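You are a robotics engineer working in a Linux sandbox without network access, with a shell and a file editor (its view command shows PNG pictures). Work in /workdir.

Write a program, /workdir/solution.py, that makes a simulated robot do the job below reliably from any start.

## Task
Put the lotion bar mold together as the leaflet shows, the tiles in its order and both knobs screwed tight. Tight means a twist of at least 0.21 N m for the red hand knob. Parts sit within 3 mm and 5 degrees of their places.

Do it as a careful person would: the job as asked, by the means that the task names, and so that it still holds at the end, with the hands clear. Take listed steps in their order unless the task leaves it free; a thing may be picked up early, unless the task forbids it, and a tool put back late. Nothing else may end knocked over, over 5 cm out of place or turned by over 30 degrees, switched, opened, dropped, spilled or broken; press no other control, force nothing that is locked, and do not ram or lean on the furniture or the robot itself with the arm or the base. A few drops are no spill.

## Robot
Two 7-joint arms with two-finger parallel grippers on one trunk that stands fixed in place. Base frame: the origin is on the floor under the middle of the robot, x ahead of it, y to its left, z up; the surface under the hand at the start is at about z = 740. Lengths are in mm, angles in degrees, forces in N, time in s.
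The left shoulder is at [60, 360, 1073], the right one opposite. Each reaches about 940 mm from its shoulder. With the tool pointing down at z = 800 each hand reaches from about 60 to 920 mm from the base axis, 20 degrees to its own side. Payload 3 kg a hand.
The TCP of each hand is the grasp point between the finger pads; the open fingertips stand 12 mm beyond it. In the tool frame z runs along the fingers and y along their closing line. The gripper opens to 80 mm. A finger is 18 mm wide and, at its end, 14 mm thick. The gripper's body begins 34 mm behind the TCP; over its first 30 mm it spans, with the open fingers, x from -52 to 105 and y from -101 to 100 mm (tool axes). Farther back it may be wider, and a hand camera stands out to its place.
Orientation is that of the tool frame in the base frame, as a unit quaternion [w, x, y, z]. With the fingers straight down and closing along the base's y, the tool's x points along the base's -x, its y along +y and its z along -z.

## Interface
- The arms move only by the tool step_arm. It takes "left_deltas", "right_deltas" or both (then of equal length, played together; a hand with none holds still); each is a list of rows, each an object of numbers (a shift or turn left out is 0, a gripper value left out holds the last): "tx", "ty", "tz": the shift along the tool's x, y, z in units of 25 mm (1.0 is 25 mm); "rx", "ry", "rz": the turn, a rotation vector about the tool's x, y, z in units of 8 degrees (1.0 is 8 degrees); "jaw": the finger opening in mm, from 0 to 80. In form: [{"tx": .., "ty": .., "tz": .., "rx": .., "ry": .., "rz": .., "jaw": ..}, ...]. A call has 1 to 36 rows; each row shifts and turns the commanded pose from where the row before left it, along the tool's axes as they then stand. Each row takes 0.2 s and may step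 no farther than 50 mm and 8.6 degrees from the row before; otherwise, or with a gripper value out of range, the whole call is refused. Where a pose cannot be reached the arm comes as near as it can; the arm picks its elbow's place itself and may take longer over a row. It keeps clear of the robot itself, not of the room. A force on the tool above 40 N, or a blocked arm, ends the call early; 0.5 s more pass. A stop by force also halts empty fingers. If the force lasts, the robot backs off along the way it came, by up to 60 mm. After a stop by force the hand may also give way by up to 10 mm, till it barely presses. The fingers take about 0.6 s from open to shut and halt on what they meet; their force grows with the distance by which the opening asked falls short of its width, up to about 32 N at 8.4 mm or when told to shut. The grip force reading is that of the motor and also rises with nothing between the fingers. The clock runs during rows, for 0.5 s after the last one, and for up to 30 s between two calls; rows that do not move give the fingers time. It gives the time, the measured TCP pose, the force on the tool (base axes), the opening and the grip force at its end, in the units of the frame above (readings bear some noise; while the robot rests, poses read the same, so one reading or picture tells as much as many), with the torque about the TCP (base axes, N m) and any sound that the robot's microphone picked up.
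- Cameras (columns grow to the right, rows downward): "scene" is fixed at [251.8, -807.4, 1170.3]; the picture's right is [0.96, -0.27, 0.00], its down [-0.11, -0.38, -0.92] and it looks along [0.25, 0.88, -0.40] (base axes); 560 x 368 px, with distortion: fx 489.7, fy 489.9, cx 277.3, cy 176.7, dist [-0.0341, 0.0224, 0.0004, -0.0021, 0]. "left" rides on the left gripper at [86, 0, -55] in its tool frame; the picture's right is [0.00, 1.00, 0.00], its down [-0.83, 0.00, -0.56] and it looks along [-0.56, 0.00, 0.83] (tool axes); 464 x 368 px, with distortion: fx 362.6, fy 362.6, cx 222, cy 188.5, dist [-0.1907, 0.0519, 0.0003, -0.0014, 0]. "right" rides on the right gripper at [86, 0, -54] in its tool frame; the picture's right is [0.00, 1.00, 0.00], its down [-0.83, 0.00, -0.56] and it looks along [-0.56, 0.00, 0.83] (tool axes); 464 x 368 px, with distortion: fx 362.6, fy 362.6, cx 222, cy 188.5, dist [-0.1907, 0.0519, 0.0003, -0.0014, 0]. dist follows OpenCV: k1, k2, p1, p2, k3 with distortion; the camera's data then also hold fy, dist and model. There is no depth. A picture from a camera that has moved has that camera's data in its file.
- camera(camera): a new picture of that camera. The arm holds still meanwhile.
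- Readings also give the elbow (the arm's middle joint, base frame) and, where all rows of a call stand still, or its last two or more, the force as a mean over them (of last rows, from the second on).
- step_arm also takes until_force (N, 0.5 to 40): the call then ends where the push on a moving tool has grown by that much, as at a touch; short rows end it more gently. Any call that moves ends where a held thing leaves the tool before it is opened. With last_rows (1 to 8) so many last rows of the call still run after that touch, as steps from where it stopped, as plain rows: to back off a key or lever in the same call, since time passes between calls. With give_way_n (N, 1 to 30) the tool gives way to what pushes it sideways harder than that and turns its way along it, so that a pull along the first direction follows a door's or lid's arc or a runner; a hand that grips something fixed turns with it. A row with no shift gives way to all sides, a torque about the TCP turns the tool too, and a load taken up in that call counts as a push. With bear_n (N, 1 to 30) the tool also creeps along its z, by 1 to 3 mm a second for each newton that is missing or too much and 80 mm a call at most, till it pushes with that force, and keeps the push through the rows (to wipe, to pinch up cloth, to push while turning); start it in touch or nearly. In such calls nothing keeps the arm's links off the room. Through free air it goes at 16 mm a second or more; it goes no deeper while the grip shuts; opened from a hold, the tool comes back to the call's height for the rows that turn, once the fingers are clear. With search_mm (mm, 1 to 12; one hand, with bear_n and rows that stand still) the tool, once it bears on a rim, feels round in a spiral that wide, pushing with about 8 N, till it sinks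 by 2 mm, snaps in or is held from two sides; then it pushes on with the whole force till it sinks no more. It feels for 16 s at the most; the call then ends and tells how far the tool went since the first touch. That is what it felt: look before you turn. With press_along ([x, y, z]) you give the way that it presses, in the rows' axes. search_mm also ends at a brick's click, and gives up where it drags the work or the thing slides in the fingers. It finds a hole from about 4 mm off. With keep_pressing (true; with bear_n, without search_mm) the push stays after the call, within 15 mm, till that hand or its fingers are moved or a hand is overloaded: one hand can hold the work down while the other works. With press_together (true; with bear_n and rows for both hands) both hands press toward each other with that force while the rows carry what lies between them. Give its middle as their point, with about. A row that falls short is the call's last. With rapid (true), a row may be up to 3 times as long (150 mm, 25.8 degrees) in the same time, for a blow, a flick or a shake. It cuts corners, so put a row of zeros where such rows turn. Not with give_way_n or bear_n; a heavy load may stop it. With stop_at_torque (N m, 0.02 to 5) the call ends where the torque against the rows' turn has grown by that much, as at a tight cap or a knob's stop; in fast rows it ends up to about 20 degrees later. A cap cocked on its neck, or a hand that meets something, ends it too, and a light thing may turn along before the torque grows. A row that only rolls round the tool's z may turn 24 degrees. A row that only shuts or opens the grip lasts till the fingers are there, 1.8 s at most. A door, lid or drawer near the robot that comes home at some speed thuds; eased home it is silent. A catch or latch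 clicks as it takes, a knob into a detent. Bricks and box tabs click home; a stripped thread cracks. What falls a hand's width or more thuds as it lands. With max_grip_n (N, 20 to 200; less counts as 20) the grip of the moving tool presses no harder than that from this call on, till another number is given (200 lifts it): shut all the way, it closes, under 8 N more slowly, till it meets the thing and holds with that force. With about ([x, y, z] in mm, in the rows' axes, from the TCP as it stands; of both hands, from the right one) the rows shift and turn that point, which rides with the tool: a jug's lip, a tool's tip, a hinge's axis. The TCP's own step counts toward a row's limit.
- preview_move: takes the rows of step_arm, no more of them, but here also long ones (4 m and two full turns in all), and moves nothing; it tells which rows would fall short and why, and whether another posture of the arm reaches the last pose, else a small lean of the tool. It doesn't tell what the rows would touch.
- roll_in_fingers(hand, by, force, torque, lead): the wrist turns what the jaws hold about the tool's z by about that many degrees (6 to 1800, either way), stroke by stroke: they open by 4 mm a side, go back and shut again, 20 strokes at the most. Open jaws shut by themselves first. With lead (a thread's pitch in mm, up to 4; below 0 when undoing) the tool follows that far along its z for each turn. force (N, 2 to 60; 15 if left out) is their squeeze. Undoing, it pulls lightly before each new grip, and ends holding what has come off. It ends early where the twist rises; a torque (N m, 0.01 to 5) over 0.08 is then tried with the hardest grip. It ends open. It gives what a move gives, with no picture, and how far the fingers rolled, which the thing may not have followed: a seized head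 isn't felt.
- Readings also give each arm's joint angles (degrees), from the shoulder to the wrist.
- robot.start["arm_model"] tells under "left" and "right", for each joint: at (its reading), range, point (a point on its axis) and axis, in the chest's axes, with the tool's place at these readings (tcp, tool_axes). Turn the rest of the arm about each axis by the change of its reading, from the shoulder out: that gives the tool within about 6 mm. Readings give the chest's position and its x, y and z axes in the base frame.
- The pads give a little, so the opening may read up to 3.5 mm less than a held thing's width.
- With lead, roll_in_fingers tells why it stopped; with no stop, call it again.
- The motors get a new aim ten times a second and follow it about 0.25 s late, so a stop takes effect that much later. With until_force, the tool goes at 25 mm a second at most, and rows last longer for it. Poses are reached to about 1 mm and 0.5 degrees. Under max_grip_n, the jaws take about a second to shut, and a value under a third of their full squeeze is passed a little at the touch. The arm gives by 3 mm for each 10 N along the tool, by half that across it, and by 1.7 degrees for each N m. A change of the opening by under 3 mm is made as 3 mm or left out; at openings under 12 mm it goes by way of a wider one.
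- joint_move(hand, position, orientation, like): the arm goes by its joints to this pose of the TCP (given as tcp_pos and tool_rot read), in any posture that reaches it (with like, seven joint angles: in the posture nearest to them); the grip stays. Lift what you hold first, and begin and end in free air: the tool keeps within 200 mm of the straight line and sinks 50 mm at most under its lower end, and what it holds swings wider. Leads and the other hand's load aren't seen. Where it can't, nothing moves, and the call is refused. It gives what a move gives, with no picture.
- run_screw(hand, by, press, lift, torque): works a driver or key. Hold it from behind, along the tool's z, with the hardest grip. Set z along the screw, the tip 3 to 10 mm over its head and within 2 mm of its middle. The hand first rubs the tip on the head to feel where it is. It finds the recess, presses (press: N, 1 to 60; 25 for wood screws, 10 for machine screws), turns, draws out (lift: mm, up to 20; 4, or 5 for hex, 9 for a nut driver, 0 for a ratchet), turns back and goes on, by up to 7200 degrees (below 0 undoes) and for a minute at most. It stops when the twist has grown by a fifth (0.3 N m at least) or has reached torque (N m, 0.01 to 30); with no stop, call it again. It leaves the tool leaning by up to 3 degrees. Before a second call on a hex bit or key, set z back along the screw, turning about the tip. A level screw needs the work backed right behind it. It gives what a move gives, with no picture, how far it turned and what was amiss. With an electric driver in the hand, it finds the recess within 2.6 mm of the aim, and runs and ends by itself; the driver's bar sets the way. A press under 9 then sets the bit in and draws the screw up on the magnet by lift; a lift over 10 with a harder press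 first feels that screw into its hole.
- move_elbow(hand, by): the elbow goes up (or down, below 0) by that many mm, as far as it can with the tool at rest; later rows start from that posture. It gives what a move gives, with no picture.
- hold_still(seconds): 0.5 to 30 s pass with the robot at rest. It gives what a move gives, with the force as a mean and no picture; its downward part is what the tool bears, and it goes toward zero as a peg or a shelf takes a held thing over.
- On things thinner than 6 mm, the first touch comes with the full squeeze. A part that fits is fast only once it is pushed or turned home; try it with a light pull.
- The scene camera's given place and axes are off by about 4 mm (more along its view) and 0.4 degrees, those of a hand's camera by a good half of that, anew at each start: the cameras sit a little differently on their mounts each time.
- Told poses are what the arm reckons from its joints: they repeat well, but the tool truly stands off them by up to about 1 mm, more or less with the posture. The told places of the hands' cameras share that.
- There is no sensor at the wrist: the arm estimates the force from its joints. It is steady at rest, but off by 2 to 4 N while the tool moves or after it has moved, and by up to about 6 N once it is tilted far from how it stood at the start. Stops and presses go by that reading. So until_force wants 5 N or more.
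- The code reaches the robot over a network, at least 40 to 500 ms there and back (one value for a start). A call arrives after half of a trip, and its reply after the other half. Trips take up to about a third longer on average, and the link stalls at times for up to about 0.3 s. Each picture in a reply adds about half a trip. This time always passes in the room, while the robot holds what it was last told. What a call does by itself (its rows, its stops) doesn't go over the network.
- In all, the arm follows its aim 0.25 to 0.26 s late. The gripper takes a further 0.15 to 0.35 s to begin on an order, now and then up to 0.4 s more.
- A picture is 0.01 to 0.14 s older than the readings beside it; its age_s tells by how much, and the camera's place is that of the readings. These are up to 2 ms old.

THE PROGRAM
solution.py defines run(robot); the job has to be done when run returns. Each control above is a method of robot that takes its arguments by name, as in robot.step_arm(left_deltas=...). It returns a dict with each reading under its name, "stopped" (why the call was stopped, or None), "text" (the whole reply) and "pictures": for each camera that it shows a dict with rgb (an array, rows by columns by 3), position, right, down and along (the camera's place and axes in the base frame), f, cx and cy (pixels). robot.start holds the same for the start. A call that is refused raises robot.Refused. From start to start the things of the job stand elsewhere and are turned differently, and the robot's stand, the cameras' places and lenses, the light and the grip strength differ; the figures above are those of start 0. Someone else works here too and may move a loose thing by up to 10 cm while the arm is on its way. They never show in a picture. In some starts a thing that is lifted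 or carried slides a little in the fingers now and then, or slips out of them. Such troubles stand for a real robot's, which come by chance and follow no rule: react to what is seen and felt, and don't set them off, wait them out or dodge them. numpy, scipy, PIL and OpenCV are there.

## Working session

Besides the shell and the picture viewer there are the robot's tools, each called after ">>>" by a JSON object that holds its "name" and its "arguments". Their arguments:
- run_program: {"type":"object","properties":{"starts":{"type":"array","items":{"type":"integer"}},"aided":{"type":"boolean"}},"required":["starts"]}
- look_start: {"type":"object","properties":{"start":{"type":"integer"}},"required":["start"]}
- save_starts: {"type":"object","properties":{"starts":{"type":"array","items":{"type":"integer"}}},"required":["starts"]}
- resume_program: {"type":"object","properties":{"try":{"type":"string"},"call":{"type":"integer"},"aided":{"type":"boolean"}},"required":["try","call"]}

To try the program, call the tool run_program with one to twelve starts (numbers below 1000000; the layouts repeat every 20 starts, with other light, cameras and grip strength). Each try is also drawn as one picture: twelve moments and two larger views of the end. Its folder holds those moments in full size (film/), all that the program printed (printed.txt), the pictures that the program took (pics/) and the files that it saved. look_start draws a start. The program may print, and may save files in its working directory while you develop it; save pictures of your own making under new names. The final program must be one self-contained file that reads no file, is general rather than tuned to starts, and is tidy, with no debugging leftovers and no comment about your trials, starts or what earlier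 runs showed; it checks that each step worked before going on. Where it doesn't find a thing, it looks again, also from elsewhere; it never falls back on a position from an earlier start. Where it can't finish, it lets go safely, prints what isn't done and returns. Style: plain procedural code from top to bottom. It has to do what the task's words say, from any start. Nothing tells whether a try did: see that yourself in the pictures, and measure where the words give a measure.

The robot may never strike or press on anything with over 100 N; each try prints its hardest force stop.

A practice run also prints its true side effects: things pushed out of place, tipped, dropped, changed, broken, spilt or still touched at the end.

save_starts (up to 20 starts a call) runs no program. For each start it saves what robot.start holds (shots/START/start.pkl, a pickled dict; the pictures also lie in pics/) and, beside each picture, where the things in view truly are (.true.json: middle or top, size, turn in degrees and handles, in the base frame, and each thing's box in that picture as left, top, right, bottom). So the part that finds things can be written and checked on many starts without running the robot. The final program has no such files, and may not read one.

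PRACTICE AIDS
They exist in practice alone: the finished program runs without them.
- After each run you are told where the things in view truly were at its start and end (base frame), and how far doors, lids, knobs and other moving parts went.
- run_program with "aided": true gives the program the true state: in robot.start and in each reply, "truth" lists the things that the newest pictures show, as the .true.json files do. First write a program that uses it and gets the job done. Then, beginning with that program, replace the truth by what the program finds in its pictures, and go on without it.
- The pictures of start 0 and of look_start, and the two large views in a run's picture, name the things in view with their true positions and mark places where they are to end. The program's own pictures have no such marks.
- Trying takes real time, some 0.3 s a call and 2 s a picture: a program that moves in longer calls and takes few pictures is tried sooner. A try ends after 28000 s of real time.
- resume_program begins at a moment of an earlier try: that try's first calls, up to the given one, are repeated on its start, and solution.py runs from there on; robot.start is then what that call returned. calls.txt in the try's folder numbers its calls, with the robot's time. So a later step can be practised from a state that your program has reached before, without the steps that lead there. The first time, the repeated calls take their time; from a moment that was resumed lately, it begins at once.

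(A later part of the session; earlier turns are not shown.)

>>> {"name": "run_program", "arguments": {"starts": [140,141,142,143,144,145,146,147,148,149,150,151], "aided": false}}

```text
start 140: the program ran to its end; ended at 1455 s after 567 calls; force stops 0; side effects: none; picture: runs/052_start140/film.png
truly, at the start (base frame, mm): mold base middle [511.0, -60.0, 790.0], turned -90.0 degrees; honeycomb tile middle [510.0, 135.0, 756.0], turned -55.0 degrees; flower tile middle [526.0, 323.0, 746.0], turned 97.0 degrees; leaf tile middle [626.0, 127.0, 756.0], turned -95.0 degrees; star tile middle [447.0, 291.0, 752.0], turned 144.0 degrees; stripe tile middle [614.0, 329.0, 746.0], turned -102.0 degrees; long mold wall middle [373.0, -60.0, 772.0], turned -90.0 degrees; long mold wall middle [419.0, -60.0, 772.0], turned -90.0 degrees; mold end middle [621.0, -305.0, 769.0], turned 0.0 degrees; mold divider middle [578.0, -305.0, 769.0], turned 0.0 degrees; mold divider middle [535.0, -305.0, 769.0], turned 0.0 degrees; mold divider middle [492.0, -305.0, 769.0], turned 0.0 degrees; mold divider middle [449.0, -305.0, 769.0], turned 0.0 degrees; mold end middle [406.0, -305.0, 769.0], turned 0.0 degrees; clamp frame middle [625.0, -60.0, 766.0], turned -90.0 degrees; red hand knob middle [436.0, 150.0, 760.0], turned -90.0 degrees
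truly, at the end (base frame, mm): mold base middle [504.0, -61.0, 790.0], turned -90.0 degrees; honeycomb tile middle [504.0, 20.0, 776.0], turned -90.0 degrees; flower tile middle [504.0, -21.0, 776.0], turned 90.0 degrees; leaf tile middle [505.0, -61.0, 776.0], turned -90.0 degrees; star tile middle [505.0, -101.0, 776.0], turned 90.0 degrees; stripe tile middle [505.0, -141.0, 776.0], turned -89.0 degrees; long mold wall middle [473.0, -61.0, 786.0], turned -90.0 degrees; long mold wall middle [537.0, -61.0, 786.0], turned -89.0 degrees; mold end middle [506.0, -163.0, 789.0], turned -90.0 degrees; mold divider middle [505.0, -121.0, 789.0], turned -89.0 degrees; mold divider middle [505.0, -41.0, 789.0], turned -89.0 degrees; mold divider middle [504.0, -1.0, 789.0], turned -89.0 degrees; mold divider middle [505.0, -81.0, 789.0], turned -89.0 degrees; mold end middle [504.0, 41.0, 789.0], turned -89.0 degrees; clamp frame middle [505.0, -61.0, 812.0], turned -90.0 degrees; red hand knob middle [506.0, -194.0, 826.0], turned -156.0 degrees
The mold is put together and both knobs are tight.

start 141: the program ran to its end; ended at 2245 s after 1128 calls; force stops 0; side effects: none; picture: runs/052_start141/film.png
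truly, at the start (base frame, mm): mold base middle [661.0, 140.0, 790.0], turned -90.0 degrees; honeycomb tile middle [651.0, 350.0, 756.0], turned -90.0 degrees; flower tile middle [531.0, 527.0, 746.0], turned 64.0 degrees; leaf tile middle [763.0, 359.0, 756.0], turned -155.0 degrees; star tile middle [640.0, 534.0, 746.0], turned 103.0 degrees; stripe tile middle [733.0, 483.0, 753.0], turned -15.0 degrees; long mold wall middle [523.0, 140.0, 772.0], turned -90.0 degrees; long mold wall middle [569.0, 140.0, 772.0], turned -90.0 degrees; mold end middle [771.0, -105.0, 769.0], turned 0.0 degrees; mold divider middle [728.0, -105.0, 769.0], turned 0.0 degrees; mold divider middle [685.0, -105.0, 769.0], turned 0.0 degrees; mold divider middle [642.0, -105.0, 769.0], turned 0.0 degrees; mold divider middle [599.0, -105.0, 769.0], turned 0.0 degrees; mold end middle [556.0, -105.0, 769.0], turned 0.0 degrees; clamp frame middle [775.0, 140.0, 766.0], turned -90.0 degrees; red hand knob middle [586.0, 350.0, 760.0], turned -90.0 degrees
truly, at the end (base frame, mm): mold base middle [659.0, 140.0, 790.0], turned -91.0 degrees; honeycomb tile middle [660.0, 219.0, 776.0], turned -91.0 degrees; flower tile middle [660.0, 179.0, 776.0], turned -91.0 degrees; leaf tile middle [659.0, 139.0, 776.0], turned 89.0 degrees; star tile middle [658.0, 99.0, 776.0], turned 89.0 degrees; stripe tile middle [657.0, 60.0, 776.0], turned -90.0 degrees; long mold wall middle [627.0, 140.0, 786.0], turned -91.0 degrees; long mold wall middle [691.0, 139.0, 786.0], turned -91.0 degrees; mold end middle [771.0, -105.0, 769.0], turned 0.0 degrees; mold divider middle [728.0, -105.0, 769.0], turned 0.0 degrees; mold divider middle [685.0, -105.0, 769.0], turned 0.0 degrees; mold divider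 middle [642.0, -105.0, 769.0], turned 0.0 degrees; mold divider middle [599.0, -105.0, 769.0], turned 0.0 degrees; mold end middle [556.0, -105.0, 769.0], turned 0.0 degrees; clamp frame middle [775.0, 140.0, 766.0], turned -90.0 degrees
Not done: still to be fitted and screwed down: end, end, divider, divider, divider, divider, clamp frame, knob, knob.

start 142: the program ran to its end; ended at 1370 s after 626 calls; force stops 0; side effects: none; picture: runs/052_start142/film.png
truly, at the start (base frame, mm): mold base middle [561.0, 90.0, 790.0], turned -90.0 degrees; honeycomb tile middle [568.0, 282.0, 756.0], turned 6.0 degrees; flower tile middle [594.0, 366.0, 756.0], turned 137.0 degrees; leaf tile middle [695.0, 293.0, 756.0], turned 93.0 degrees; star tile middle [618.0, 471.0, 746.0], turned 120.0 degrees; stripe tile middle [501.0, 365.0, 756.0], turned -18.0 degrees; long mold wall middle [423.0, 90.0, 772.0], turned -90.0 degrees; long mold wall middle [469.0, 90.0, 772.0], turned -90.0 degrees; mold end middle [671.0, -155.0, 769.0], turned 0.0 degrees; mold divider middle [628.0, -155.0, 769.0], turned 0.0 degrees; mold divider middle [585.0, -155.0, 769.0], turned 0.0 degrees; mold divider middle [542.0, -155.0, 769.0], turned 0.0 degrees; mold divider middle [499.0, -155.0, 769.0], turned 0.0 degrees; mold end middle [456.0, -155.0, 769.0], turned 0.0 degrees; clamp frame middle [675.0, 90.0, 766.0], turned -90.0 degrees; red hand knob middle [504.0, 275.0, 760.0], turned -54.0 degrees
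truly, at the end (base frame, mm): mold base middle [559.0, 89.0, 790.0], turned -91.0 degrees; honeycomb tile middle [560.0, 169.0, 776.0], turned -91.0 degrees; flower tile middle [560.0, 129.0, 776.0], turned 89.0 degrees; leaf tile middle [559.0, 89.0, 776.0], turned -91.0 degrees; star tile middle [559.0, 49.0, 776.0], turned 89.0 degrees; stripe tile middle [558.0, 9.0, 776.0], turned -91.0 degrees; long mold wall middle [527.0, 89.0, 786.0], turned -91.0 degrees; long mold wall middle [591.0, 88.0, 786.0], turned -91.0 degrees; mold end middle [558.0, -13.0, 789.0], turned -91.0 degrees; mold divider middle [559.0, 29.0, 789.0], turned -91.0 degrees; mold divider middle [560.0, 108.0, 789.0], turned 89.0 degrees; mold divider middle [560.0, 148.0, 789.0], turned 89.0 degrees; mold divider middle [559.0, 68.0, 789.0], turned -91.0 degrees; mold end middle [561.0, 190.0, 789.0], turned 89.0 degrees; clamp frame middle [560.0, 88.0, 812.0], turned -91.0 degrees; red hand knob middle [557.0, -44.0, 826.0], turned -122.0 degrees
The mold is put together and both knobs are tight.

start 143: the program ran to its end; ended at 1483 s after 609 calls; force stops 0; side effects: none; picture: runs/052_start143/film.png
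truly, at the start (base frame, mm): mold base middle [611.0, 40.0, 790.0], turned -90.0 degrees; honeycomb tile middle [601.0, 250.0, 756.0], turned -90.0 degrees; flower tile middle [766.0, 426.0, 746.0], turned 156.0 degrees; leaf tile middle [748.0, 244.0, 756.0], turned 83.0 degrees; star tile middle [519.0, 346.0, 756.0], turned -169.0 degrees; stripe tile middle [694.0, 314.0, 756.0], turned -32.0 degrees; long mold wall middle [473.0, 40.0, 772.0], turned -90.0 degrees; long mold wall middle [519.0, 40.0, 772.0], turned -90.0 degrees; mold end middle [721.0, -205.0, 769.0], turned 0.0 degrees; mold divider middle [678.0, -205.0, 769.0], turned 0.0 degrees; mold divider middle [635.0, -205.0, 769.0], turned 0.0 degrees; mold divider middle [592.0, -205.0, 769.0], turned 0.0 degrees; mold divider middle [549.0, -205.0, 769.0], turned 0.0 degrees; mold end middle [506.0, -205.0, 769.0], turned 0.0 degrees; clamp frame middle [725.0, 40.0, 766.0], turned -90.0 degrees; red hand knob middle [527.0, 193.0, 760.0], turned 102.0 degrees
truly, at the end (base frame, mm): mold base middle [606.0, 37.0, 790.0], turned -92.0 degrees; honeycomb tile middle [608.0, 117.0, 776.0], turned -92.0 degrees; flower tile middle [607.0, 77.0, 776.0], turned 88.0 degrees; leaf tile middle [606.0, 37.0, 776.0], turned -92.0 degrees; star tile middle [605.0, -3.0, 776.0], turned 88.0 degrees; stripe tile middle [604.0, -43.0, 776.0], turned -92.0 degrees; long mold wall middle [574.0, 38.0, 786.0], turned -92.0 degrees; long mold wall middle [637.0, 36.0, 786.0], turned -92.0 degrees; mold end middle [602.0, -65.0, 789.0], turned -92.0 degrees; mold divider middle [604.0, -23.0, 789.0], turned -92.0 degrees; mold divider middle [606.0, 57.0, 789.0], turned -92.0 degrees; mold divider middle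 [607.0, 97.0, 789.0], turned -92.0 degrees; mold divider middle [605.0, 17.0, 789.0], turned -92.0 degrees; mold end middle [608.0, 139.0, 789.0], turned 88.0 degrees; clamp frame middle [607.0, 37.0, 812.0], turned -92.0 degrees; red hand knob middle [602.0, -96.0, 826.0], turned 10.0 degrees
The mold is put together and both knobs are tight.

start 144: the program ran to its end; ended at 1304 s after 544 calls; force stops 0; side effects: none; picture: runs/052_start144/film.png
truly, at the start (base frame, mm): mold base middle [515.0, 35.0, 790.0], turned -88.0 degrees; honeycomb tile middle [513.0, 247.0, 756.0], turned 40.0 degrees; flower tile middle [616.0, 358.0, 756.0], turned -78.0 degrees; leaf tile middle [621.0, 259.0, 756.0], turned 59.0 degrees; star tile middle [533.0, 387.0, 752.0], turned -10.0 degrees; stripe tile middle [430.0, 312.0, 756.0], turned 167.0 degrees; long mold wall middle [377.0, 31.0, 772.0], turned -88.0 degrees; long mold wall middle [423.0, 32.0, 772.0], turned -88.0 degrees; mold end middle [632.0, -207.0, 769.0], turned 2.0 degrees; mold divider middle [589.0, -208.0, 769.0], turned 2.0 degrees; mold divider middle [546.0, -210.0, 769.0], turned 2.0 degrees; mold divider middle [503.0, -211.0, 769.0], turned 2.0 degrees; mold divider middle [460.0, -212.0, 769.0], turned 2.0 degrees; mold end middle [417.0, -213.0, 769.0], turned 2.0 degrees; clamp frame middle [629.0, 38.0, 766.0], turned -88.0 degrees; red hand knob middle [434.0, 242.0, 760.0], turned -88.0 degrees
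truly, at the end (base frame, mm): mold base middle [511.0, 35.0, 790.0], turned -89.0 degrees; honeycomb tile middle [510.0, 114.0, 776.0], turned 91.0 degrees; flower tile middle [511.0, 75.0, 776.0], turned -89.0 degrees; leaf tile middle [512.0, 35.0, 776.0], turned 91.0 degrees; star tile middle [512.0, -5.0, 776.0], turned -89.0 degrees; stripe tile middle [513.0, -45.0, 776.0], turned 91.0 degrees; long mold wall middle [479.0, 34.0, 786.0], turned -89.0 degrees; long mold wall middle [543.0, 36.0, 786.0], turned -89.0 degrees; mold end middle [513.0, -67.0, 789.0], turned -89.0 degrees; mold divider middle [512.0, -25.0, 789.0], turned -89.0 degrees; mold divider middle [510.0, 95.0, 789.0], turned -89.0 degrees; mold divider middle [511.0, 55.0, 789.0], turned -89.0 degrees; mold divider middle [511.0, 15.0, 789.0], turned -89.0 degrees; mold end middle [509.0, 137.0, 789.0], turned -89.0 degrees; clamp frame middle [512.0, 35.0, 812.0], turned -89.0 degrees; red hand knob middle [513.0, -98.0, 826.0], turned -154.0 degrees
The mold is put together and both knobs are tight.

start 145: the program ran to its end; ended at 1370 s after 589 calls; force stops 0; side effects: none; picture: runs/052_start145/film.png
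truly, at the start (base frame, mm): mold base middle [510.0, 62.0, 790.0], turned -88.0 degrees; honeycomb tile middle [480.0, 282.0, 756.0], turned -11.0 degrees; flower tile middle [614.0, 469.0, 746.0], turned 99.0 degrees; leaf tile middle [635.0, 262.0, 756.0], turned 180.0 degrees; star tile middle [483.0, 452.0, 746.0], turned -139.0 degrees; stripe tile middle [380.0, 346.0, 756.0], turned 70.0 degrees; long mold wall middle [372.0, 58.0, 772.0], turned -88.0 degrees; long mold wall middle [418.0, 59.0, 772.0], turned -88.0 degrees; mold end middle [627.0, -180.0, 769.0], turned 2.0 degrees; mold divider middle [584.0, -181.0, 769.0], turned 2.0 degrees; mold divider middle [541.0, -183.0, 769.0], turned 2.0 degrees; mold divider middle [498.0, -184.0, 769.0], turned 2.0 degrees; mold divider middle [455.0, -185.0, 769.0], turned 2.0 degrees; mold end middle [412.0, -186.0, 769.0], turned 2.0 degrees; clamp frame middle [624.0, 65.0, 766.0], turned -88.0 degrees; red hand knob middle [414.0, 210.0, 760.0], turned -88.0 degrees
truly, at the end (base frame, mm): mold base middle [505.0, 58.0, 790.0], turned -91.0 degrees; honeycomb tile middle [507.0, 138.0, 776.0], turned -91.0 degrees; flower tile middle [506.0, 98.0, 776.0], turned 89.0 degrees; leaf tile middle [505.0, 58.0, 776.0], turned 89.0 degrees; star tile middle [505.0, 18.0, 776.0], turned 89.0 degrees; stripe tile middle [504.0, -22.0, 776.0], turned 89.0 degrees; long mold wall middle [474.0, 58.0, 786.0], turned -91.0 degrees; long mold wall middle [538.0, 57.0, 786.0], turned -91.0 degrees; mold end middle [504.0, -44.0, 789.0], turned -91.0 degrees; mold divider middle [505.0, -2.0, 789.0], turned -91.0 degrees; mold divider middle [507.0, 118.0, 789.0], turned 89.0 degrees; mold divider middle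 [506.0, 78.0, 789.0], turned -91.0 degrees; mold divider middle [506.0, 38.0, 789.0], turned -91.0 degrees; mold end middle [507.0, 160.0, 789.0], turned -91.0 degrees; clamp frame middle [506.0, 58.0, 812.0], turned -91.0 degrees; red hand knob middle [503.0, -75.0, 826.0], turned -171.0 degrees
The mold is put together and both knobs are tight.

start 146: the program ran to its end; ended at 1261 s after 566 calls; force stops 0; side effects: none; picture: runs/052_start146/film.png
truly, at the start (base frame, mm): mold base middle [602.0, -41.0, 790.0], turned 88.0 degrees; honeycomb tile middle [629.0, 183.0, 756.0], turned -114.0 degrees; flower tile middle [667.0, 310.0, 756.0], turned -179.0 degrees; leaf tile middle [705.0, 200.0, 756.0], turned -90.0 degrees; star tile middle [522.0, 313.0, 756.0], turned -73.0 degrees; stripe tile middle [611.0, 303.0, 756.0], turned -166.0 degrees; long mold wall middle [476.0, -9.0, 772.0], turned -90.0 degrees; long mold wall middle [522.0, -9.0, 772.0], turned -90.0 degrees; mold end middle [724.0, -255.0, 769.0], turned 0.0 degrees; mold divider middle [681.0, -255.0, 769.0], turned 0.0 degrees; mold divider middle [638.0, -255.0, 769.0], turned 0.0 degrees; mold divider middle [595.0, -254.0, 769.0], turned 0.0 degrees; mold divider middle [552.0, -254.0, 769.0], turned 0.0 degrees; mold end middle [509.0, -254.0, 769.0], turned 0.0 degrees; clamp frame middle [728.0, -10.0, 766.0], turned -90.0 degrees; red hand knob middle [529.0, 155.0, 760.0], turned 92.0 degrees
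truly, at the end (base frame, mm): mold base middle [595.0, -40.0, 790.0], turned 87.0 degrees; honeycomb tile middle [592.0, -120.0, 776.0], turned -93.0 degrees; flower tile middle [593.0, -81.0, 776.0], turned 87.0 degrees; leaf tile middle [596.0, -40.0, 776.0], turned -93.0 degrees; star tile middle [598.0, -1.0, 776.0], turned -93.0 degrees; stripe tile middle [600.0, 39.0, 776.0], turned 87.0 degrees; long mold wall middle [627.0, -42.0, 786.0], turned -93.0 degrees; long mold wall middle [563.0, -39.0, 786.0], turned -93.0 degrees; mold end middle [590.0, -142.0, 789.0], turned -93.0 degrees; mold divider middle [592.0, -100.0, 789.0], turned -93.0 degrees; mold divider middle [596.0, -20.0, 789.0], turned -93.0 degrees; mold divider middle [598.0, 20.0, 789.0], turned -93.0 degrees; mold divider middle [594.0, -60.0, 789.0], turned -93.0 degrees; mold end middle [600.0, 61.0, 789.0], turned -93.0 degrees; clamp frame middle [596.0, -40.0, 812.0], turned -93.0 degrees; red hand knob middle [602.0, 92.0, 826.0], turned 72.0 degrees
The mold is put together and both knobs are tight.

start 147: the program ran to its end; ended at 1884 s after 859 calls; force stops 0; side effects: none; picture: runs/052_start147/film.png
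truly, at the start (base frame, mm): mold base middle [661.0, 140.0, 790.0], turned -90.0 degrees; honeycomb tile middle [651.0, 350.0, 756.0], turned -90.0 degrees; flower tile middle [704.0, 513.0, 746.0], turned 40.0 degrees; leaf tile middle [779.0, 359.0, 756.0], turned -117.0 degrees; star tile middle [555.0, 501.0, 752.0], turned 27.0 degrees; stripe tile middle [540.0, 415.0, 756.0], turned -104.0 degrees; long mold wall middle [523.0, 140.0, 772.0], turned -90.0 degrees; long mold wall middle [569.0, 140.0, 772.0], turned -90.0 degrees; mold end middle [771.0, -105.0, 769.0], turned 0.0 degrees; mold divider middle [728.0, -105.0, 769.0], turned 0.0 degrees; mold divider middle [685.0, -105.0, 769.0], turned 0.0 degrees; mold divider middle [642.0, -105.0, 769.0], turned 0.0 degrees; mold divider middle [599.0, -105.0, 769.0], turned 0.0 degrees; mold end middle [556.0, -105.0, 769.0], turned 0.0 degrees; clamp frame middle [775.0, 140.0, 766.0], turned -90.0 degrees; red hand knob middle [586.0, 350.0, 760.0], turned -90.0 degrees
truly, at the end (base frame, mm): mold base middle [658.0, 140.0, 790.0], turned -90.0 degrees; honeycomb tile middle [658.0, 220.0, 776.0], turned -90.0 degrees; flower tile middle [658.0, 180.0, 776.0], turned -90.0 degrees; leaf tile middle [658.0, 140.0, 776.0], turned -90.0 degrees; star tile middle [658.0, 100.0, 776.0], turned -90.0 degrees; stripe tile middle [659.0, 60.0, 776.0], turned -90.0 degrees; long mold wall middle [626.0, 140.0, 786.0], turned -90.0 degrees; long mold wall middle [690.0, 140.0, 786.0], turned -90.0 degrees; mold end middle [658.0, 38.0, 789.0], turned -90.0 degrees; mold divider middle [658.0, 119.0, 789.0], turned 90.0 degrees; mold divider middle [658.0, 159.0, 789.0], turned 90.0 degrees; mold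 divider middle [658.0, 199.0, 789.0], turned 90.0 degrees; mold divider middle [658.0, 79.0, 789.0], turned -90.0 degrees; mold end middle [658.0, 241.0, 789.0], turned 90.0 degrees; clamp frame middle [658.0, 140.0, 812.0], turned -90.0 degrees; red hand knob middle [659.0, 7.0, 826.0], turned -124.0 degrees
The mold is put together and both knobs are tight.

start 148: the program ran to its end; ended at 1339 s after 557 calls; force stops 0; side effects: none; picture: runs/052_start148/film.png
truly, at the start (base frame, mm): mold base middle [511.0, 90.0, 790.0], turned -90.0 degrees; honeycomb tile middle [487.0, 309.0, 756.0], turned -70.0 degrees; flower tile middle [641.0, 431.0, 753.0], turned 111.0 degrees; leaf tile middle [570.0, 315.0, 756.0], turned -13.0 degrees; star tile middle [402.0, 414.0, 756.0], turned 40.0 degrees; stripe tile middle [522.0, 478.0, 746.0], turned -68.0 degrees; long mold wall middle [373.0, 90.0, 772.0], turned -90.0 degrees; long mold wall middle [419.0, 90.0, 772.0], turned -90.0 degrees; mold end middle [621.0, -155.0, 769.0], turned 0.0 degrees; mold divider middle [578.0, -155.0, 769.0], turned 0.0 degrees; mold divider middle [535.0, -155.0, 769.0], turned 0.0 degrees; mold divider middle [492.0, -155.0, 769.0], turned 0.0 degrees; mold divider middle [449.0, -155.0, 769.0], turned 0.0 degrees; mold end middle [406.0, -155.0, 769.0], turned 0.0 degrees; clamp frame middle [625.0, 90.0, 766.0], turned -90.0 degrees; red hand knob middle [405.0, 265.0, 760.0], turned 162.0 degrees
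truly, at the end (base frame, mm): mold base middle [506.0, 87.0, 790.0], turned -91.0 degrees; honeycomb tile middle [508.0, 167.0, 776.0], turned -91.0 degrees; flower tile middle [506.0, 126.0, 776.0], turned 89.0 degrees; leaf tile middle [506.0, 86.0, 776.0], turned -91.0 degrees; star tile middle [505.0, 46.0, 776.0], turned -91.0 degrees; stripe tile middle [504.0, 7.0, 776.0], turned -91.0 degrees; long mold wall middle [474.0, 87.0, 786.0], turned -91.0 degrees; long mold wall middle [538.0, 85.0, 786.0], turned -92.0 degrees; mold end middle [509.0, 188.0, 789.0], turned 89.0 degrees; mold divider middle [508.0, 146.0, 789.0], turned 89.0 degrees; mold divider middle [506.0, 66.0, 789.0], turned -91.0 degrees; mold divider middle [507.0, 106.0, 789.0], turned 89.0 degrees; mold divider middle [505.0, 26.0, 789.0], turned -91.0 degrees; mold end middle [503.0, -16.0, 789.0], turned -91.0 degrees; clamp frame middle [507.0, 86.0, 812.0], turned -91.0 degrees; red hand knob middle [502.0, -46.0, 826.0], turned 108.0 degrees
The mold is put together and both knobs are tight.

start 149: the program ran to its end; ended at 1314 s after 609 calls; force stops 0; side effects: none; picture: runs/052_start149/film.png
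truly, at the start (base frame, mm): mold base middle [513.0, 14.0, 790.0], turned -88.0 degrees; honeycomb tile middle [517.0, 205.0, 756.0], turned -170.0 degrees; flower tile middle [452.0, 284.0, 756.0], turned -99.0 degrees; leaf tile middle [639.0, 211.0, 756.0], turned 107.0 degrees; star tile middle [447.0, 422.0, 746.0], turned 176.0 degrees; stripe tile middle [547.0, 437.0, 746.0], turned -34.0 degrees; long mold wall middle [376.0, 9.0, 772.0], turned -88.0 degrees; long mold wall middle [422.0, 11.0, 772.0], turned -88.0 degrees; mold end middle [633.0, -227.0, 769.0], turned 2.0 degrees; mold divider middle [590.0, -228.0, 769.0], turned 2.0 degrees; mold divider middle [547.0, -230.0, 769.0], turned 2.0 degrees; mold divider middle [504.0, -232.0, 769.0], turned 2.0 degrees; mold divider middle [461.0, -233.0, 769.0], turned 2.0 degrees; mold end middle [418.0, -235.0, 769.0], turned 2.0 degrees; clamp frame middle [627.0, 18.0, 766.0], turned -88.0 degrees; red hand knob middle [431.0, 221.0, 760.0], turned -88.0 degrees
truly, at the end (base frame, mm): mold base middle [508.0, 11.0, 790.0], turned -89.0 degrees; honeycomb tile middle [507.0, 92.0, 776.0], turned 91.0 degrees; flower tile middle [508.0, 51.0, 776.0], turned -89.0 degrees; leaf tile middle [509.0, 11.0, 776.0], turned 91.0 degrees; star tile middle [509.0, -29.0, 776.0], turned 91.0 degrees; stripe tile middle [510.0, -69.0, 776.0], turned -89.0 degrees; long mold wall middle [477.0, 10.0, 786.0], turned -89.0 degrees; long mold wall middle [541.0, 12.0, 786.0], turned -89.0 degrees; mold end middle [511.0, -91.0, 789.0], turned -89.0 degrees; mold divider middle [510.0, -49.0, 789.0], turned -89.0 degrees; mold divider middle [509.0, 31.0, 789.0], turned -89.0 degrees; mold divider middle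 [508.0, 71.0, 789.0], turned -89.0 degrees; mold divider middle [510.0, -9.0, 789.0], turned -89.0 degrees; mold end middle [507.0, 113.0, 789.0], turned -89.0 degrees; clamp frame middle [509.0, 11.0, 812.0], turned -89.0 degrees; red hand knob middle [511.0, -122.0, 826.0], turned -152.0 degrees
The mold is put together and both knobs are tight.

start 150: the program ran to its end; ended at 1364 s after 567 calls; force stops 0; side effects: none; picture: runs/052_start150/film.png
truly, at the start (base frame, mm): mold base middle [564.0, -16.0, 790.0], turned -88.0 degrees; honeycomb tile middle [569.0, 197.0, 756.0], turned 136.0 degrees; flower tile middle [560.0, 283.0, 756.0], turned 27.0 degrees; leaf tile middle [646.0, 197.0, 756.0], turned -88.0 degrees; star tile middle [630.0, 382.0, 746.0], turned 105.0 degrees; stripe tile middle [488.0, 313.0, 756.0], turned -169.0 degrees; long mold wall middle [426.0, -22.0, 772.0], turned -88.0 degrees; long mold wall middle [472.0, -20.0, 772.0], turned -88.0 degrees; mold end middle [684.0, -257.0, 769.0], turned 2.0 degrees; mold divider middle [641.0, -258.0, 769.0], turned 2.0 degrees; mold divider middle [598.0, -260.0, 769.0], turned 2.0 degrees; mold divider middle [555.0, -262.0, 769.0], turned 2.0 degrees; mold divider middle [512.0, -264.0, 769.0], turned 2.0 degrees; mold end middle [469.0, -265.0, 769.0], turned 2.0 degrees; clamp frame middle [678.0, -12.0, 766.0], turned -88.0 degrees; red hand knob middle [481.0, 191.0, 760.0], turned -88.0 degrees
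truly, at the end (base frame, mm): mold base middle [560.0, -16.0, 790.0], turned -89.0 degrees; honeycomb tile middle [558.0, 64.0, 776.0], turned 91.0 degrees; flower tile middle [559.0, 24.0, 776.0], turned -89.0 degrees; leaf tile middle [560.0, -16.0, 776.0], turned -89.0 degrees; star tile middle [561.0, -56.0, 776.0], turned 92.0 degrees; stripe tile middle [563.0, -96.0, 776.0], turned 91.0 degrees; long mold wall middle [528.0, -17.0, 786.0], turned -89.0 degrees; long mold wall middle [592.0, -15.0, 786.0], turned -89.0 degrees; mold end middle [563.0, -118.0, 789.0], turned -88.0 degrees; mold divider middle [562.0, -76.0, 789.0], turned -88.0 degrees; mold divider middle [560.0, 4.0, 789.0], turned -88.0 degrees; mold divider middle [558.0, 44.0, 789.0], turned -88.0 degrees; mold divider middle [561.0, -36.0, 789.0], turned -88.0 degrees; mold end middle [557.0, 86.0, 789.0], turned -88.0 degrees; clamp frame middle [561.0, -16.0, 812.0], turned -89.0 degrees; red hand knob middle [564.0, -149.0, 826.0], turned -150.0 degrees
The mold is put together and both knobs are tight.

start 151: the program ran to its end; ended at 1346 s after 557 calls; force stops 0; side effects: none; picture: runs/052_start151/film.png
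truly, at the start (base frame, mm): mold base middle [516.0, -48.0, 790.0], turned -89.0 degrees; honeycomb tile middle [504.0, 161.0, 756.0], turned -89.0 degrees; flower tile middle [559.0, 274.0, 756.0], turned 177.0 degrees; leaf tile middle [636.0, 177.0, 756.0], turned 99.0 degrees; star tile middle [549.0, 354.0, 746.0], turned 90.0 degrees; stripe tile middle [456.0, 263.0, 756.0], turned 48.0 degrees; long mold wall middle [378.0, -50.0, 772.0], turned -89.0 degrees; long mold wall middle [424.0, -49.0, 772.0], turned -89.0 degrees; mold end middle [629.0, -292.0, 769.0], turned 1.0 degrees; mold divider middle [586.0, -293.0, 769.0], turned 1.0 degrees; mold divider middle [543.0, -293.0, 769.0], turned 1.0 degrees; mold divider middle [500.0, -294.0, 769.0], turned 1.0 degrees; mold divider middle [457.0, -294.0, 769.0], turned 1.0 degrees; mold end middle [414.0, -295.0, 769.0], turned 1.0 degrees; clamp frame middle [630.0, -47.0, 766.0], turned -89.0 degrees; red hand knob middle [439.0, 161.0, 760.0], turned -89.0 degrees
truly, at the end (base frame, mm): mold base middle [510.0, -51.0, 790.0], turned -90.0 degrees; honeycomb tile middle [510.0, 30.0, 776.0], turned -89.0 degrees; flower tile middle [510.0, -11.0, 776.0], turned 91.0 degrees; leaf tile middle [510.0, -51.0, 776.0], turned 91.0 degrees; star tile middle [511.0, -90.0, 776.0], turned 91.0 degrees; stripe tile middle [511.0, -131.0, 776.0], turned 91.0 degrees; long mold wall middle [478.0, -51.0, 786.0], turned -89.0 degrees; long mold wall middle [542.0, -50.0, 786.0], turned -89.0 degrees; mold end middle [511.0, -152.0, 789.0], turned -90.0 degrees; mold divider middle [511.0, -110.0, 789.0], turned -89.0 degrees; mold divider middle [510.0, -30.0, 789.0], turned -89.0 degrees; mold divider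 middle [510.0, 10.0, 789.0], turned -89.0 degrees; mold divider middle [511.0, -70.0, 789.0], turned -89.0 degrees; mold end middle [509.0, 52.0, 789.0], turned -89.0 degrees; clamp frame middle [511.0, -51.0, 812.0], turned -89.0 degrees; red hand knob middle [509.0, 82.0, 826.0], turned -105.0 degrees
The mold is put together and both knobs are tight.
```

```bash
cd /workdir; cat plain_ev.py seq.py; python plain_ev.py runs/052_start141 runs/052_start147; ls runs/052_start141; ls runs/052_start141/pics | wc -l
```

```text
"""what a plain run did, from the places of its pictures"""
from dv import *
import os
def pic(p):
    d=json.load(open(p[:-4]+'.json')); d['rgb']=cv2.imread(p)[:,:,::-1]; return d
def pics(r): return sorted([p for p in glob.glob(r+'/pics/*.png') if 'scene' not in p and not os.path.basename(p).startswith('000')],key=lambda p:int(os.path.basename(p).split('_')[0]))
if __name__=='__main__':
  for r in sys.argv[1:]:
    P=pics(r); Z=[json.load(open(p[:-4]+'.json'))['position'][2] for p in P]
    hi=[os.path.basename(p)[:-4] for i,p in enumerate(P) if Z[i]>1100 and (i==0 or Z[i-1]<=1100)]
    print(r,len(P),'pictures; surveys at',hi,'rolls',open(r+'/calls.txt').read().count('roll_in'))
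"""seq.py RUN:NUMBER:BEFORE:AFTER ... : a row of pictures round each number"""
from plain_ev import *
rows=[]
for a in sys.argv[1:]:
    r,n,b,c=a.split(':'); r='runs/'+r; P=pics(r); i=next(i for i,p in enumerate(P) if int(os.path.basename(p).split('_')[0])>=int(n))
    for p in P[i-int(b):i+int(c)]:
        im=cv2.resize(cv2.rotate(cv2.imread(p),cv2.ROTATE_180),None,fx=0.66,fy=0.66,interpolation=cv2.INTER_AREA); cv2.putText(im,r.split('start')[1]+' '+os.path.basename(p)[:-4],(80,16),0,0.5,(0,255,255),2); rows.append(im)
sheet(rows,'tmp/a.png',6)
runs/052_start141 382 pictures; surveys at ['006_left', '064_left', '126_left', '358_left', '417_left', '472_left', '526_left', '589_left', '643_left', '688_left', '741_left', '794_left', '856_left', '909_left', '974_left', '1032_left', '1085_left', '1142_left'] rolls 0
runs/052_start147 240 pictures; surveys at ['006_left', '266_left', '399_left', '511_left', '557_left', '616_left', '662_left', '722_left'] rolls 10
calls.txt
film
film.png
pics
printed.txt
solution.py
770
```

View /workdir/runs/052_start141/film.png

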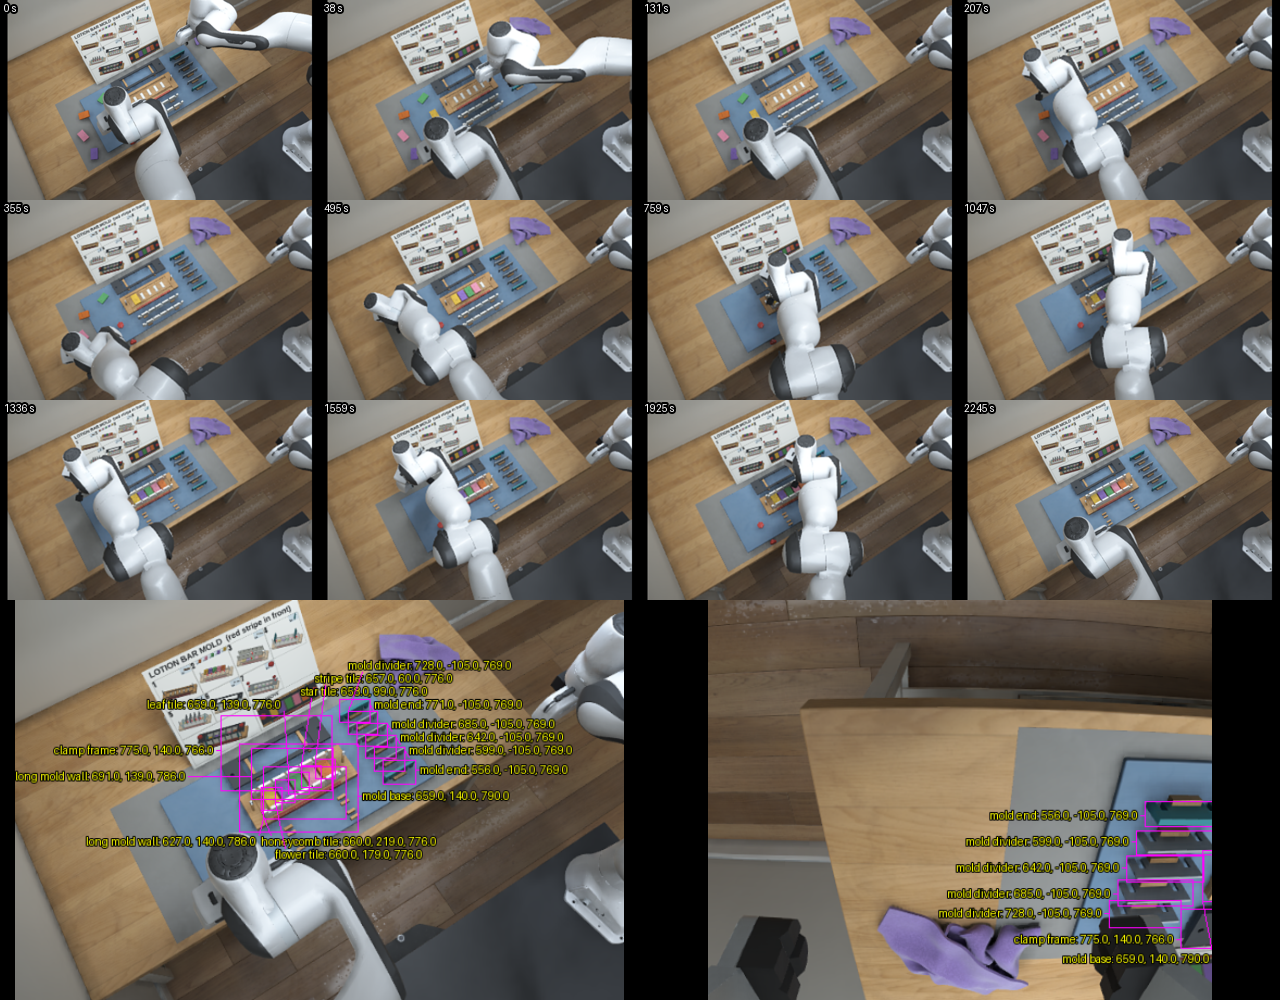

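```bash
cd /workdir && ls -l --time-style=full-iso runs/052_start151/film.png runs/052_start140/film.png solution.py; md5sum solution.py solution_v52.py; cat src/d_find.py
```

```text
-rw-r--r-- 1 agent agent 1480560 1970-01-01 00:00:00.000000000 +0000 runs/052_start140/film.png
-rw-r--r-- 1 agent agent 1504719 1970-01-01 00:00:00.000000000 +0000 runs/052_start151/film.png
-rw-r--r-- 1 agent agent   98414 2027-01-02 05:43:56.177506766 +0000 solution.py
91943e25899e9f874f04b0523d8779b7  solution.py
91943e25899e9f874f04b0523d8779b7  solution_v52.py
# ---------------------------------------------------------------- finding things by their colours

TABLE = 740.0
BOARD_TOP = TABLE + 10.5
# the part of the table that the arms can reach, as a grid of cells
CELL = 2.0
FIELD = np.stack(np.meshgrid(np.arange(260, 940, CELL), np.arange(-540, 720, CELL), indexing="ij"), -1)

# hue, its tolerance, least and most saturation
COLOURS = {"yellow": (51, 14, 0.45, 1), "orange": (20, 8, 0.53, 1), "pink": (330, 19, 0.17, 0.55),
           "purple": (266, 24, 0.22, 1), "green": (131, 28, 0.22, 1), "red": (1, 11, 0.3, 1),
           "teal": (184, 16, 0.25, 1), "blue": (212, 11, 0.22, 0.7), "wood": (31, 10, 0.18, 0.6),
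           "pale": (0, 180, 0, 0.21), "dark": (0, 180, 0, 0.25)}
TILE_COLOURS = ("yellow", "orange", "pink", "purple", "green")
# the row of tiles in the leaflet's picture
ROW_LEVEL, ROW_PITCH = TABLE + 42, 25.0
# how high over the board a part's origin lies in stock, its outline from above, and the level at which that shows
RESTS = {"frame": (11.7, (296, 78), 18), "wall": (0, (236, 8), 44), "end": (0, (92, 8), 38),
         "divider": (0, (92, 4), 38), "tile": (-5, (54, 34), 7), "knob": (-5, (26, 26), 10)}
# the ways in which the small parts may lie
LIES = {"tile": [turn(x=a) @ turn(z=b) for a in (0, 18, 42, 90) for b in (0, 90)],
        "knob": [turn(x=a) @ turn(z=b) for a in (0, 52, 90, 180) for b in (0, 30)]}


def white_balance(views):
    """Gains that turn the pictures' nearly grey pixels grey and even out their brightness."""
    pixels = np.vstack([view["smooth"][::4, ::4].reshape(-1, 3) for view in views])
    brightness = np.median(pixels.max(1)) / 150
    pixels = pixels[(pixels.min(1) > 60) & (pixels.max(1) < 245)]
    gain = np.ones(3)
    for limit in (0.2, 0.12, 0.08):
        balanced = pixels * gain
        grey = pixels[np.ptp(balanced, axis=1) < limit * balanced.max(1)]
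        if len(grey) > 100:
            gain = np.median(grey.mean(1, keepdims=True) / grey, axis=0)
    return gain / brightness


def colour_map(view, colour):
    """How well each pixel goes with a colour, from 0 to 1."""
    hue, saturation, value = np.moveaxis(view["hsv"], -1, 0)
    middle, tolerance, least, most = COLOURS[colour]
    inside = (np.abs(wrapped(hue - middle)) <= tolerance) & (saturation >= least) & (saturation <= most)
    return np.float32(inside * {"pale": value, "dark": np.clip(2.8 - 5 * value, 0, 1)}.get(colour, 1))


def overhead(views, colour, z, others, pictures=None):
    """A map of the field at the level z: how well each cell goes with a colour, or what these pictures show there."""
    points = np.dstack([FIELD, np.full(FIELD.shape[:2], z)])
    total, weight = np.zeros((2, *FIELD.shape[:2]), np.float32)
    for view, picture in zip(views, pictures or [colour_map(view, colour) for view in views]):
        eye = view["camera"][:3, 3]
        below = eye + (points[::3, ::3] - eye) * (eye[2] - TABLE) / (eye[2] - z)
        seen = in_sight(view, below.reshape(-1, 3), others).reshape(below.shape[:2])
        seen = ndimage.binary_erosion(seen).repeat(3, 0).repeat(3, 1)[:len(points), :points.shape[1]]
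        nearness = seen * (300 / np.linalg.norm(points - eye, axis=-1)) ** 4
        total += nearness * sample(picture, project(view, points))
        weight += nearness
    return total / np.maximum(weight, 1e-6)


def rectangles(picture, size, window, count):
    """The best places (score, x, y, yaw) of a rectangle, less its window, that stands out in a map."""
    inner, hole = (tuple(int(side / CELL) // 2 * 2 + 1 for side in sides) for sides in (size, window))
    outer = (inner[0] + 6, inner[1] + 6)
    rows, columns = np.nonzero(picture > 0.1)
    if not len(rows):
        return []
    middle = np.array([rows.min() + rows.max(), columns.min() + columns.max()]) / 2
    half = int(np.hypot(np.ptp(rows), np.ptp(columns)) / 2) + 8
    reach, places = np.array(outer) * 2 // 3, []
    for yaw in np.arange(0, 180, np.clip(400 / size[0], 2, 10)):
        axes = turn(z=yaw)[:2, :2]
        warp = np.c_[axes, middle - axes @ [half, half]]
        turned = cv2.warpAffine(picture, warp[::-1], (2 * half, 2 * half),
                                flags=cv2.INTER_LINEAR | cv2.WARP_INVERSE_MAP)
        whole, face, gap = (cv2.boxFilter(turned, -1, sides, normalize=False) for sides in (outer, inner, hole))
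        area = float(np.prod(inner) - np.prod(hole))
        score = (face - gap) / area - (whole - face + gap) / float(np.prod(outer) - area)
        for _ in range(count):
            _, best, _, peak = cv2.minMaxLoc(score)
            places.append((best, *(FIELD[0, 0] + CELL * (warp @ (*peak, 1))), yaw))
            cv2.rectangle(score, peak - reach, peak + reach, 0, -1)
    kept = []
    for place in sorted(places, reverse=True):
        offsets = [turn(z=-other[3])[:2, :2] @ np.subtract(place[1:3], other[1:3]) for other in kept]
        if place[0] > 0.08 and all((np.abs(offset) > np.add(size, 16) / 2).any() for offset in offsets):
            kept.append(place)
    return kept[:count]


def colour_share(views, kind, colour, pose, others):
    """The share of a part's body that shows its colour, where it is in sight."""
    points = apply(pose, INSIDE[kind][::1 + len(INSIDE[kind]) // 400])
    shown = [sample(colour_map(view, colour), project(view, points)[None])[0][in_sight(view, points, others)] > 0
             for view in views]
    shown = np.concatenate(shown)
    return shown.mean() if len(shown) > 10 else 0.0


def find_board(views):
    """The pose of the blue board that the kit stands on, or None."""
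    blue = ndimage.binary_opening(overhead(views, "blue", BOARD_TOP, ()) > 0.5, iterations=2)
    labels, count = ndimage.label(ndimage.binary_dilation(blue, iterations=8))
    if count == 0:
        return None
    largest = labels == 1 + np.bincount(labels.ravel())[1:].argmax()
    (x, y), (first, second), yaw = cv2.minAreaRect(np.float32(FIELD[blue & largest]))
    return flat_pose(x, y, BOARD_TOP, yaw + 90 * (second > first))


def read_leaflet(views):
    """The leaflet's pose, and the tiles' colours from left to right in its picture from above."""
    for view in views:
        spots = []
        for colour in TILE_COLOURS:
            _, _, stats, centres = cv2.connectedComponentsWithStats(np.uint8(colour_map(view, colour)))
            large = 1 + np.argsort(-stats[1:, cv2.CC_STAT_AREA])[:5]
            spots.append([(*on_level(view, centres[i], ROW_LEVEL)[0], colour) for i in large
                          if stats[i, cv2.CC_STAT_AREA] > 60 and in_picture(view, centres[i], 22)])
        for row in itertools.product(*spots):
            row = sorted(row, key=lambda spot: -spot[1])
            places = np.array([spot[:3] for spot in row])
            step = (places[4] - places[0]) / 4
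            if abs(length(step) - ROW_PITCH) < 3 and np.abs(np.diff(places, axis=0) - step).max() < 4:
                pose = flat_pose(*places.mean(0), np.degrees(np.arctan2(step[1], step[0])))
                return pose @ turn(x=60) @ shift(-102, -49, 0), [spot[3] for spot in row]
    return None, None


def find_parts(views, kind, colour, count, others):
    """The poses of up to count parts of a kind that lie as in stock, the likeliest first."""
    (height, size, level), found = RESTS[kind], []
    picture = overhead(views, colour, BOARD_TOP + level, others)
    for score, x, y, yaw in rectangles(picture, size, WINDOW if kind == "frame" else (0, 0), count + 3):
        pose, share = fit(views, SHAPES[kind], flat_pose(x, y, BOARD_TOP + height, yaw), others,
                          search=(6, 6, 12, 0, 0, 0), freedom=(5, 5, 5, 1, 1, 3))
        likely = score > 0.55 or (score > 0.35 and share > 0.55) if kind in LIES else share > 0.48
        if likely and colour_share(views, kind, colour, pose, others) > 0.6:
            found.append((score * share, pose))
    return [pose for _, pose in sorted(found, key=lambda pair: -pair[0])[:count]]


def silhouette(view, others):
    """The pixels that the (shape, pose) pairs cover."""
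    drawn = np.zeros(view["rgb"].shape[:2], np.uint8)
    for form, pose in others:
        for box in form["boxes"]:
            pixels = project(view, apply(pose, skin(box + (-1, 1), 40)))
            cv2.fillConvexPoly(drawn, cv2.convexHull(np.int32(pixels)), 1)
    return drawn > 0


def clues(view, colour, things):
    """A picture that is 1 where a colour shows for no known reason, 0 where it may have one, and below 0 elsewhere."""
    alike = ("pale", "dark") if colour in ("pale", "dark") else (colour,)
    known = obstacles([thing for thing in things if thing["colour"] in alike or thing["kind"] == "leaflet"])
    explained = silhouette(view, known + [(finger_shape(view["opening"]), view["tool"])])
    shown, value = colour_map(view, colour) > 0, view["hsv"][..., 2]
    mat = shown & ~explained & ~silhouette(view, obstacles([thing for thing in things if thing["kind"] == "board"]))
    if colour == "pale" and mat.any():
        explained |= mat & (value < 1.2 * np.percentile(value[mat], 70))
    return cv2.GaussianBlur(np.float32(np.where(shown, ~explained, -0.5)), (0, 0), 1.0)


def box_faces(kind):
    """Points on the faces of the box round a part, from its middle, and the outward area that each stands for."""
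    size, points, areas = np.ptp(SHAPES[kind]["points"], axis=0), [], []
    for axis, side in itertools.product(np.eye(3), (-1, 1)):
        counts = np.where(axis, 1, np.minimum(np.ceil(size / 8), 14)).astype(int)
        grid = np.stack(np.meshgrid(*[(np.arange(n) + 0.5) / n - 0.5 for n in counts]), -1).reshape(-1, 3)
        points.append((grid + side * axis / 2) * size)
        areas.append(np.tile(side * axis * size.prod() / (size @ axis) / len(grid), (len(grid), 1)))
    return np.vstack(points), np.vstack(areas)


def covering(views, pictures, kind, guess):
    """The pose at which a part's outline best covers the clues, by random search round guess, and the area gained."""
    (points, areas), random, size = box_faces(kind), np.random.default_rng(0), RESTS[kind][1][0]
    places, turns = apply(guess, [MIDDLE[kind]] * 8), Rotation.from_matrix([guess[:3, :3]] * 8)
    spread = np.array([10, 10, 10, 30, 1200 / size, 1200 / size]) * (np.arange(200) >= 8)[:, None]
    for narrowing in 0.8 ** np.arange(13):
        steps, parents = random.normal(size=(200, 6)) * spread * narrowing, np.arange(200) % 8
        places = places[parents] + steps[:, :3]
        turns = turns[parents] * Rotation.from_rotvec(steps[:, 3:], degrees=True)
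        spots, outward = (np.einsum("nij,kj->nki", turns.as_matrix(), vectors) for vectors in (points, areas))
        spots, gains = spots + places[:, None], np.zeros(200)
        for view, picture in zip(views, pictures):
            sight, pixels = view["camera"][:3, 3] - spots, project(view, spots)
            seen = np.maximum((sight * outward).sum(-1), 0) / np.linalg.norm(sight, axis=-1)
            gains += (seen * in_picture(view, pixels, 0) * sample(picture, pixels)).sum(1)
        gains -= 100 * len(views) * np.maximum(TABLE - spots[..., 2].min(1), 0)
        best = np.argsort(-gains)[:8]
        places, turns = places[best], turns[best]
    pose = shift(*places[0])
    pose[:3, :3] = turns[0].as_matrix()
    return pose @ inverse(shift(*MIDDLE[kind])), gains.max()


def best_fits(views, kind, colour, guesses, others, search):
    """A part's poses from these guesses, each with how well it fits, the best first."""
    results = []
    for guess in guesses:
        pose, share = fit(views, SHAPES[kind], guess, others, search, (6, 8, 8, 15, 8, 8), shift(*MIDDLE[kind]), SLACK)
        results.append((pose, share * colour_share(views, kind, colour, pose, others)))
    return sorted(results, key=lambda result: -result[1])


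def fallen_pose(views, things, kind, colour, guess):
    """The pose round guess of a larger part that lies or leans anyhow, and how well it fits."""
    views = [view for view in views if in_picture(view, project(view, apply(guess, [MIDDLE[kind]])), 0)]
    if not views:
        return guess, 0.0
    pictures, others = [clues(view, colour, things) for view in views], obstacles(things)
    rough, _ = max((covering(views, pictures, kind, rolled(kind, guess, angle)) for angle in (0, 90)),
                   key=lambda result: result[1])
    guesses = [rolled(kind, rough, angle) for angle in range(0, 360, 30)]
    guesses = [shift(z=max(0, BOARD_TOP - bottom(kind, pose))) @ pose for pose in guesses]
    results = best_fits(views, kind, colour, guesses, others, (3, 12, 12, 15, 0, 0))[:3] + [(guess, 0.0), (rough, 0.0)]
    guesses = [rolled(kind, pose, angle) for pose, _ in results for angle in (0, 180)]
    pose, _ = best_fits(views, kind, colour, guesses, others, (6, 3, 3, 8, 0, 0))[0]
    guesses = [rolled(kind, pose, angle) for angle in (0, -8, 8)]
    return best_fits(views, kind, colour, guesses, others, (1.5, 3, 3, 4, 1, 1))[0]


def fallen_poses(views, things, kind, colour):
    """Poses at which a part may lie or lean, the likeliest first; for a tile or knob they give only its place."""
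    pictures = [np.maximum(clues(view, colour, things), 0) for view in views]
    if kind in LIES:
        picture = overhead(views, colour, BOARD_TOP + 20, (), pictures)
        patches, _ = ndimage.label(picture > 0.1)
        small = np.bincount(patches.ravel())[patches] * CELL ** 2 < 7000
        places = rectangles(picture * small, (26, 26), (0, 0), 3)
        return [flat_pose(x, y, BOARD_TOP + 20 - MIDDLE[kind][2], yaw) for _, x, y, yaw in places]
    outlines = ((296, 78), WINDOW) if kind == "frame" else ((PLATES[kind][0], 30), (0, 0))
    places = [(*place, level) for level in (BOARD_TOP + 12, BOARD_TOP + 45)
              for place in rectangles(overhead(views, colour, level, (), pictures), *outlines, 2)]
    results = [fallen_pose(views, things, kind, colour, flat_pose(x, y, level - MIDDLE[kind][2], yaw))
               for _, x, y, yaw, level in sorted(places, reverse=True)[:3]]
    return [pose for pose, share in sorted(results, key=lambda result: -result[1]) if share > 0.4]
```

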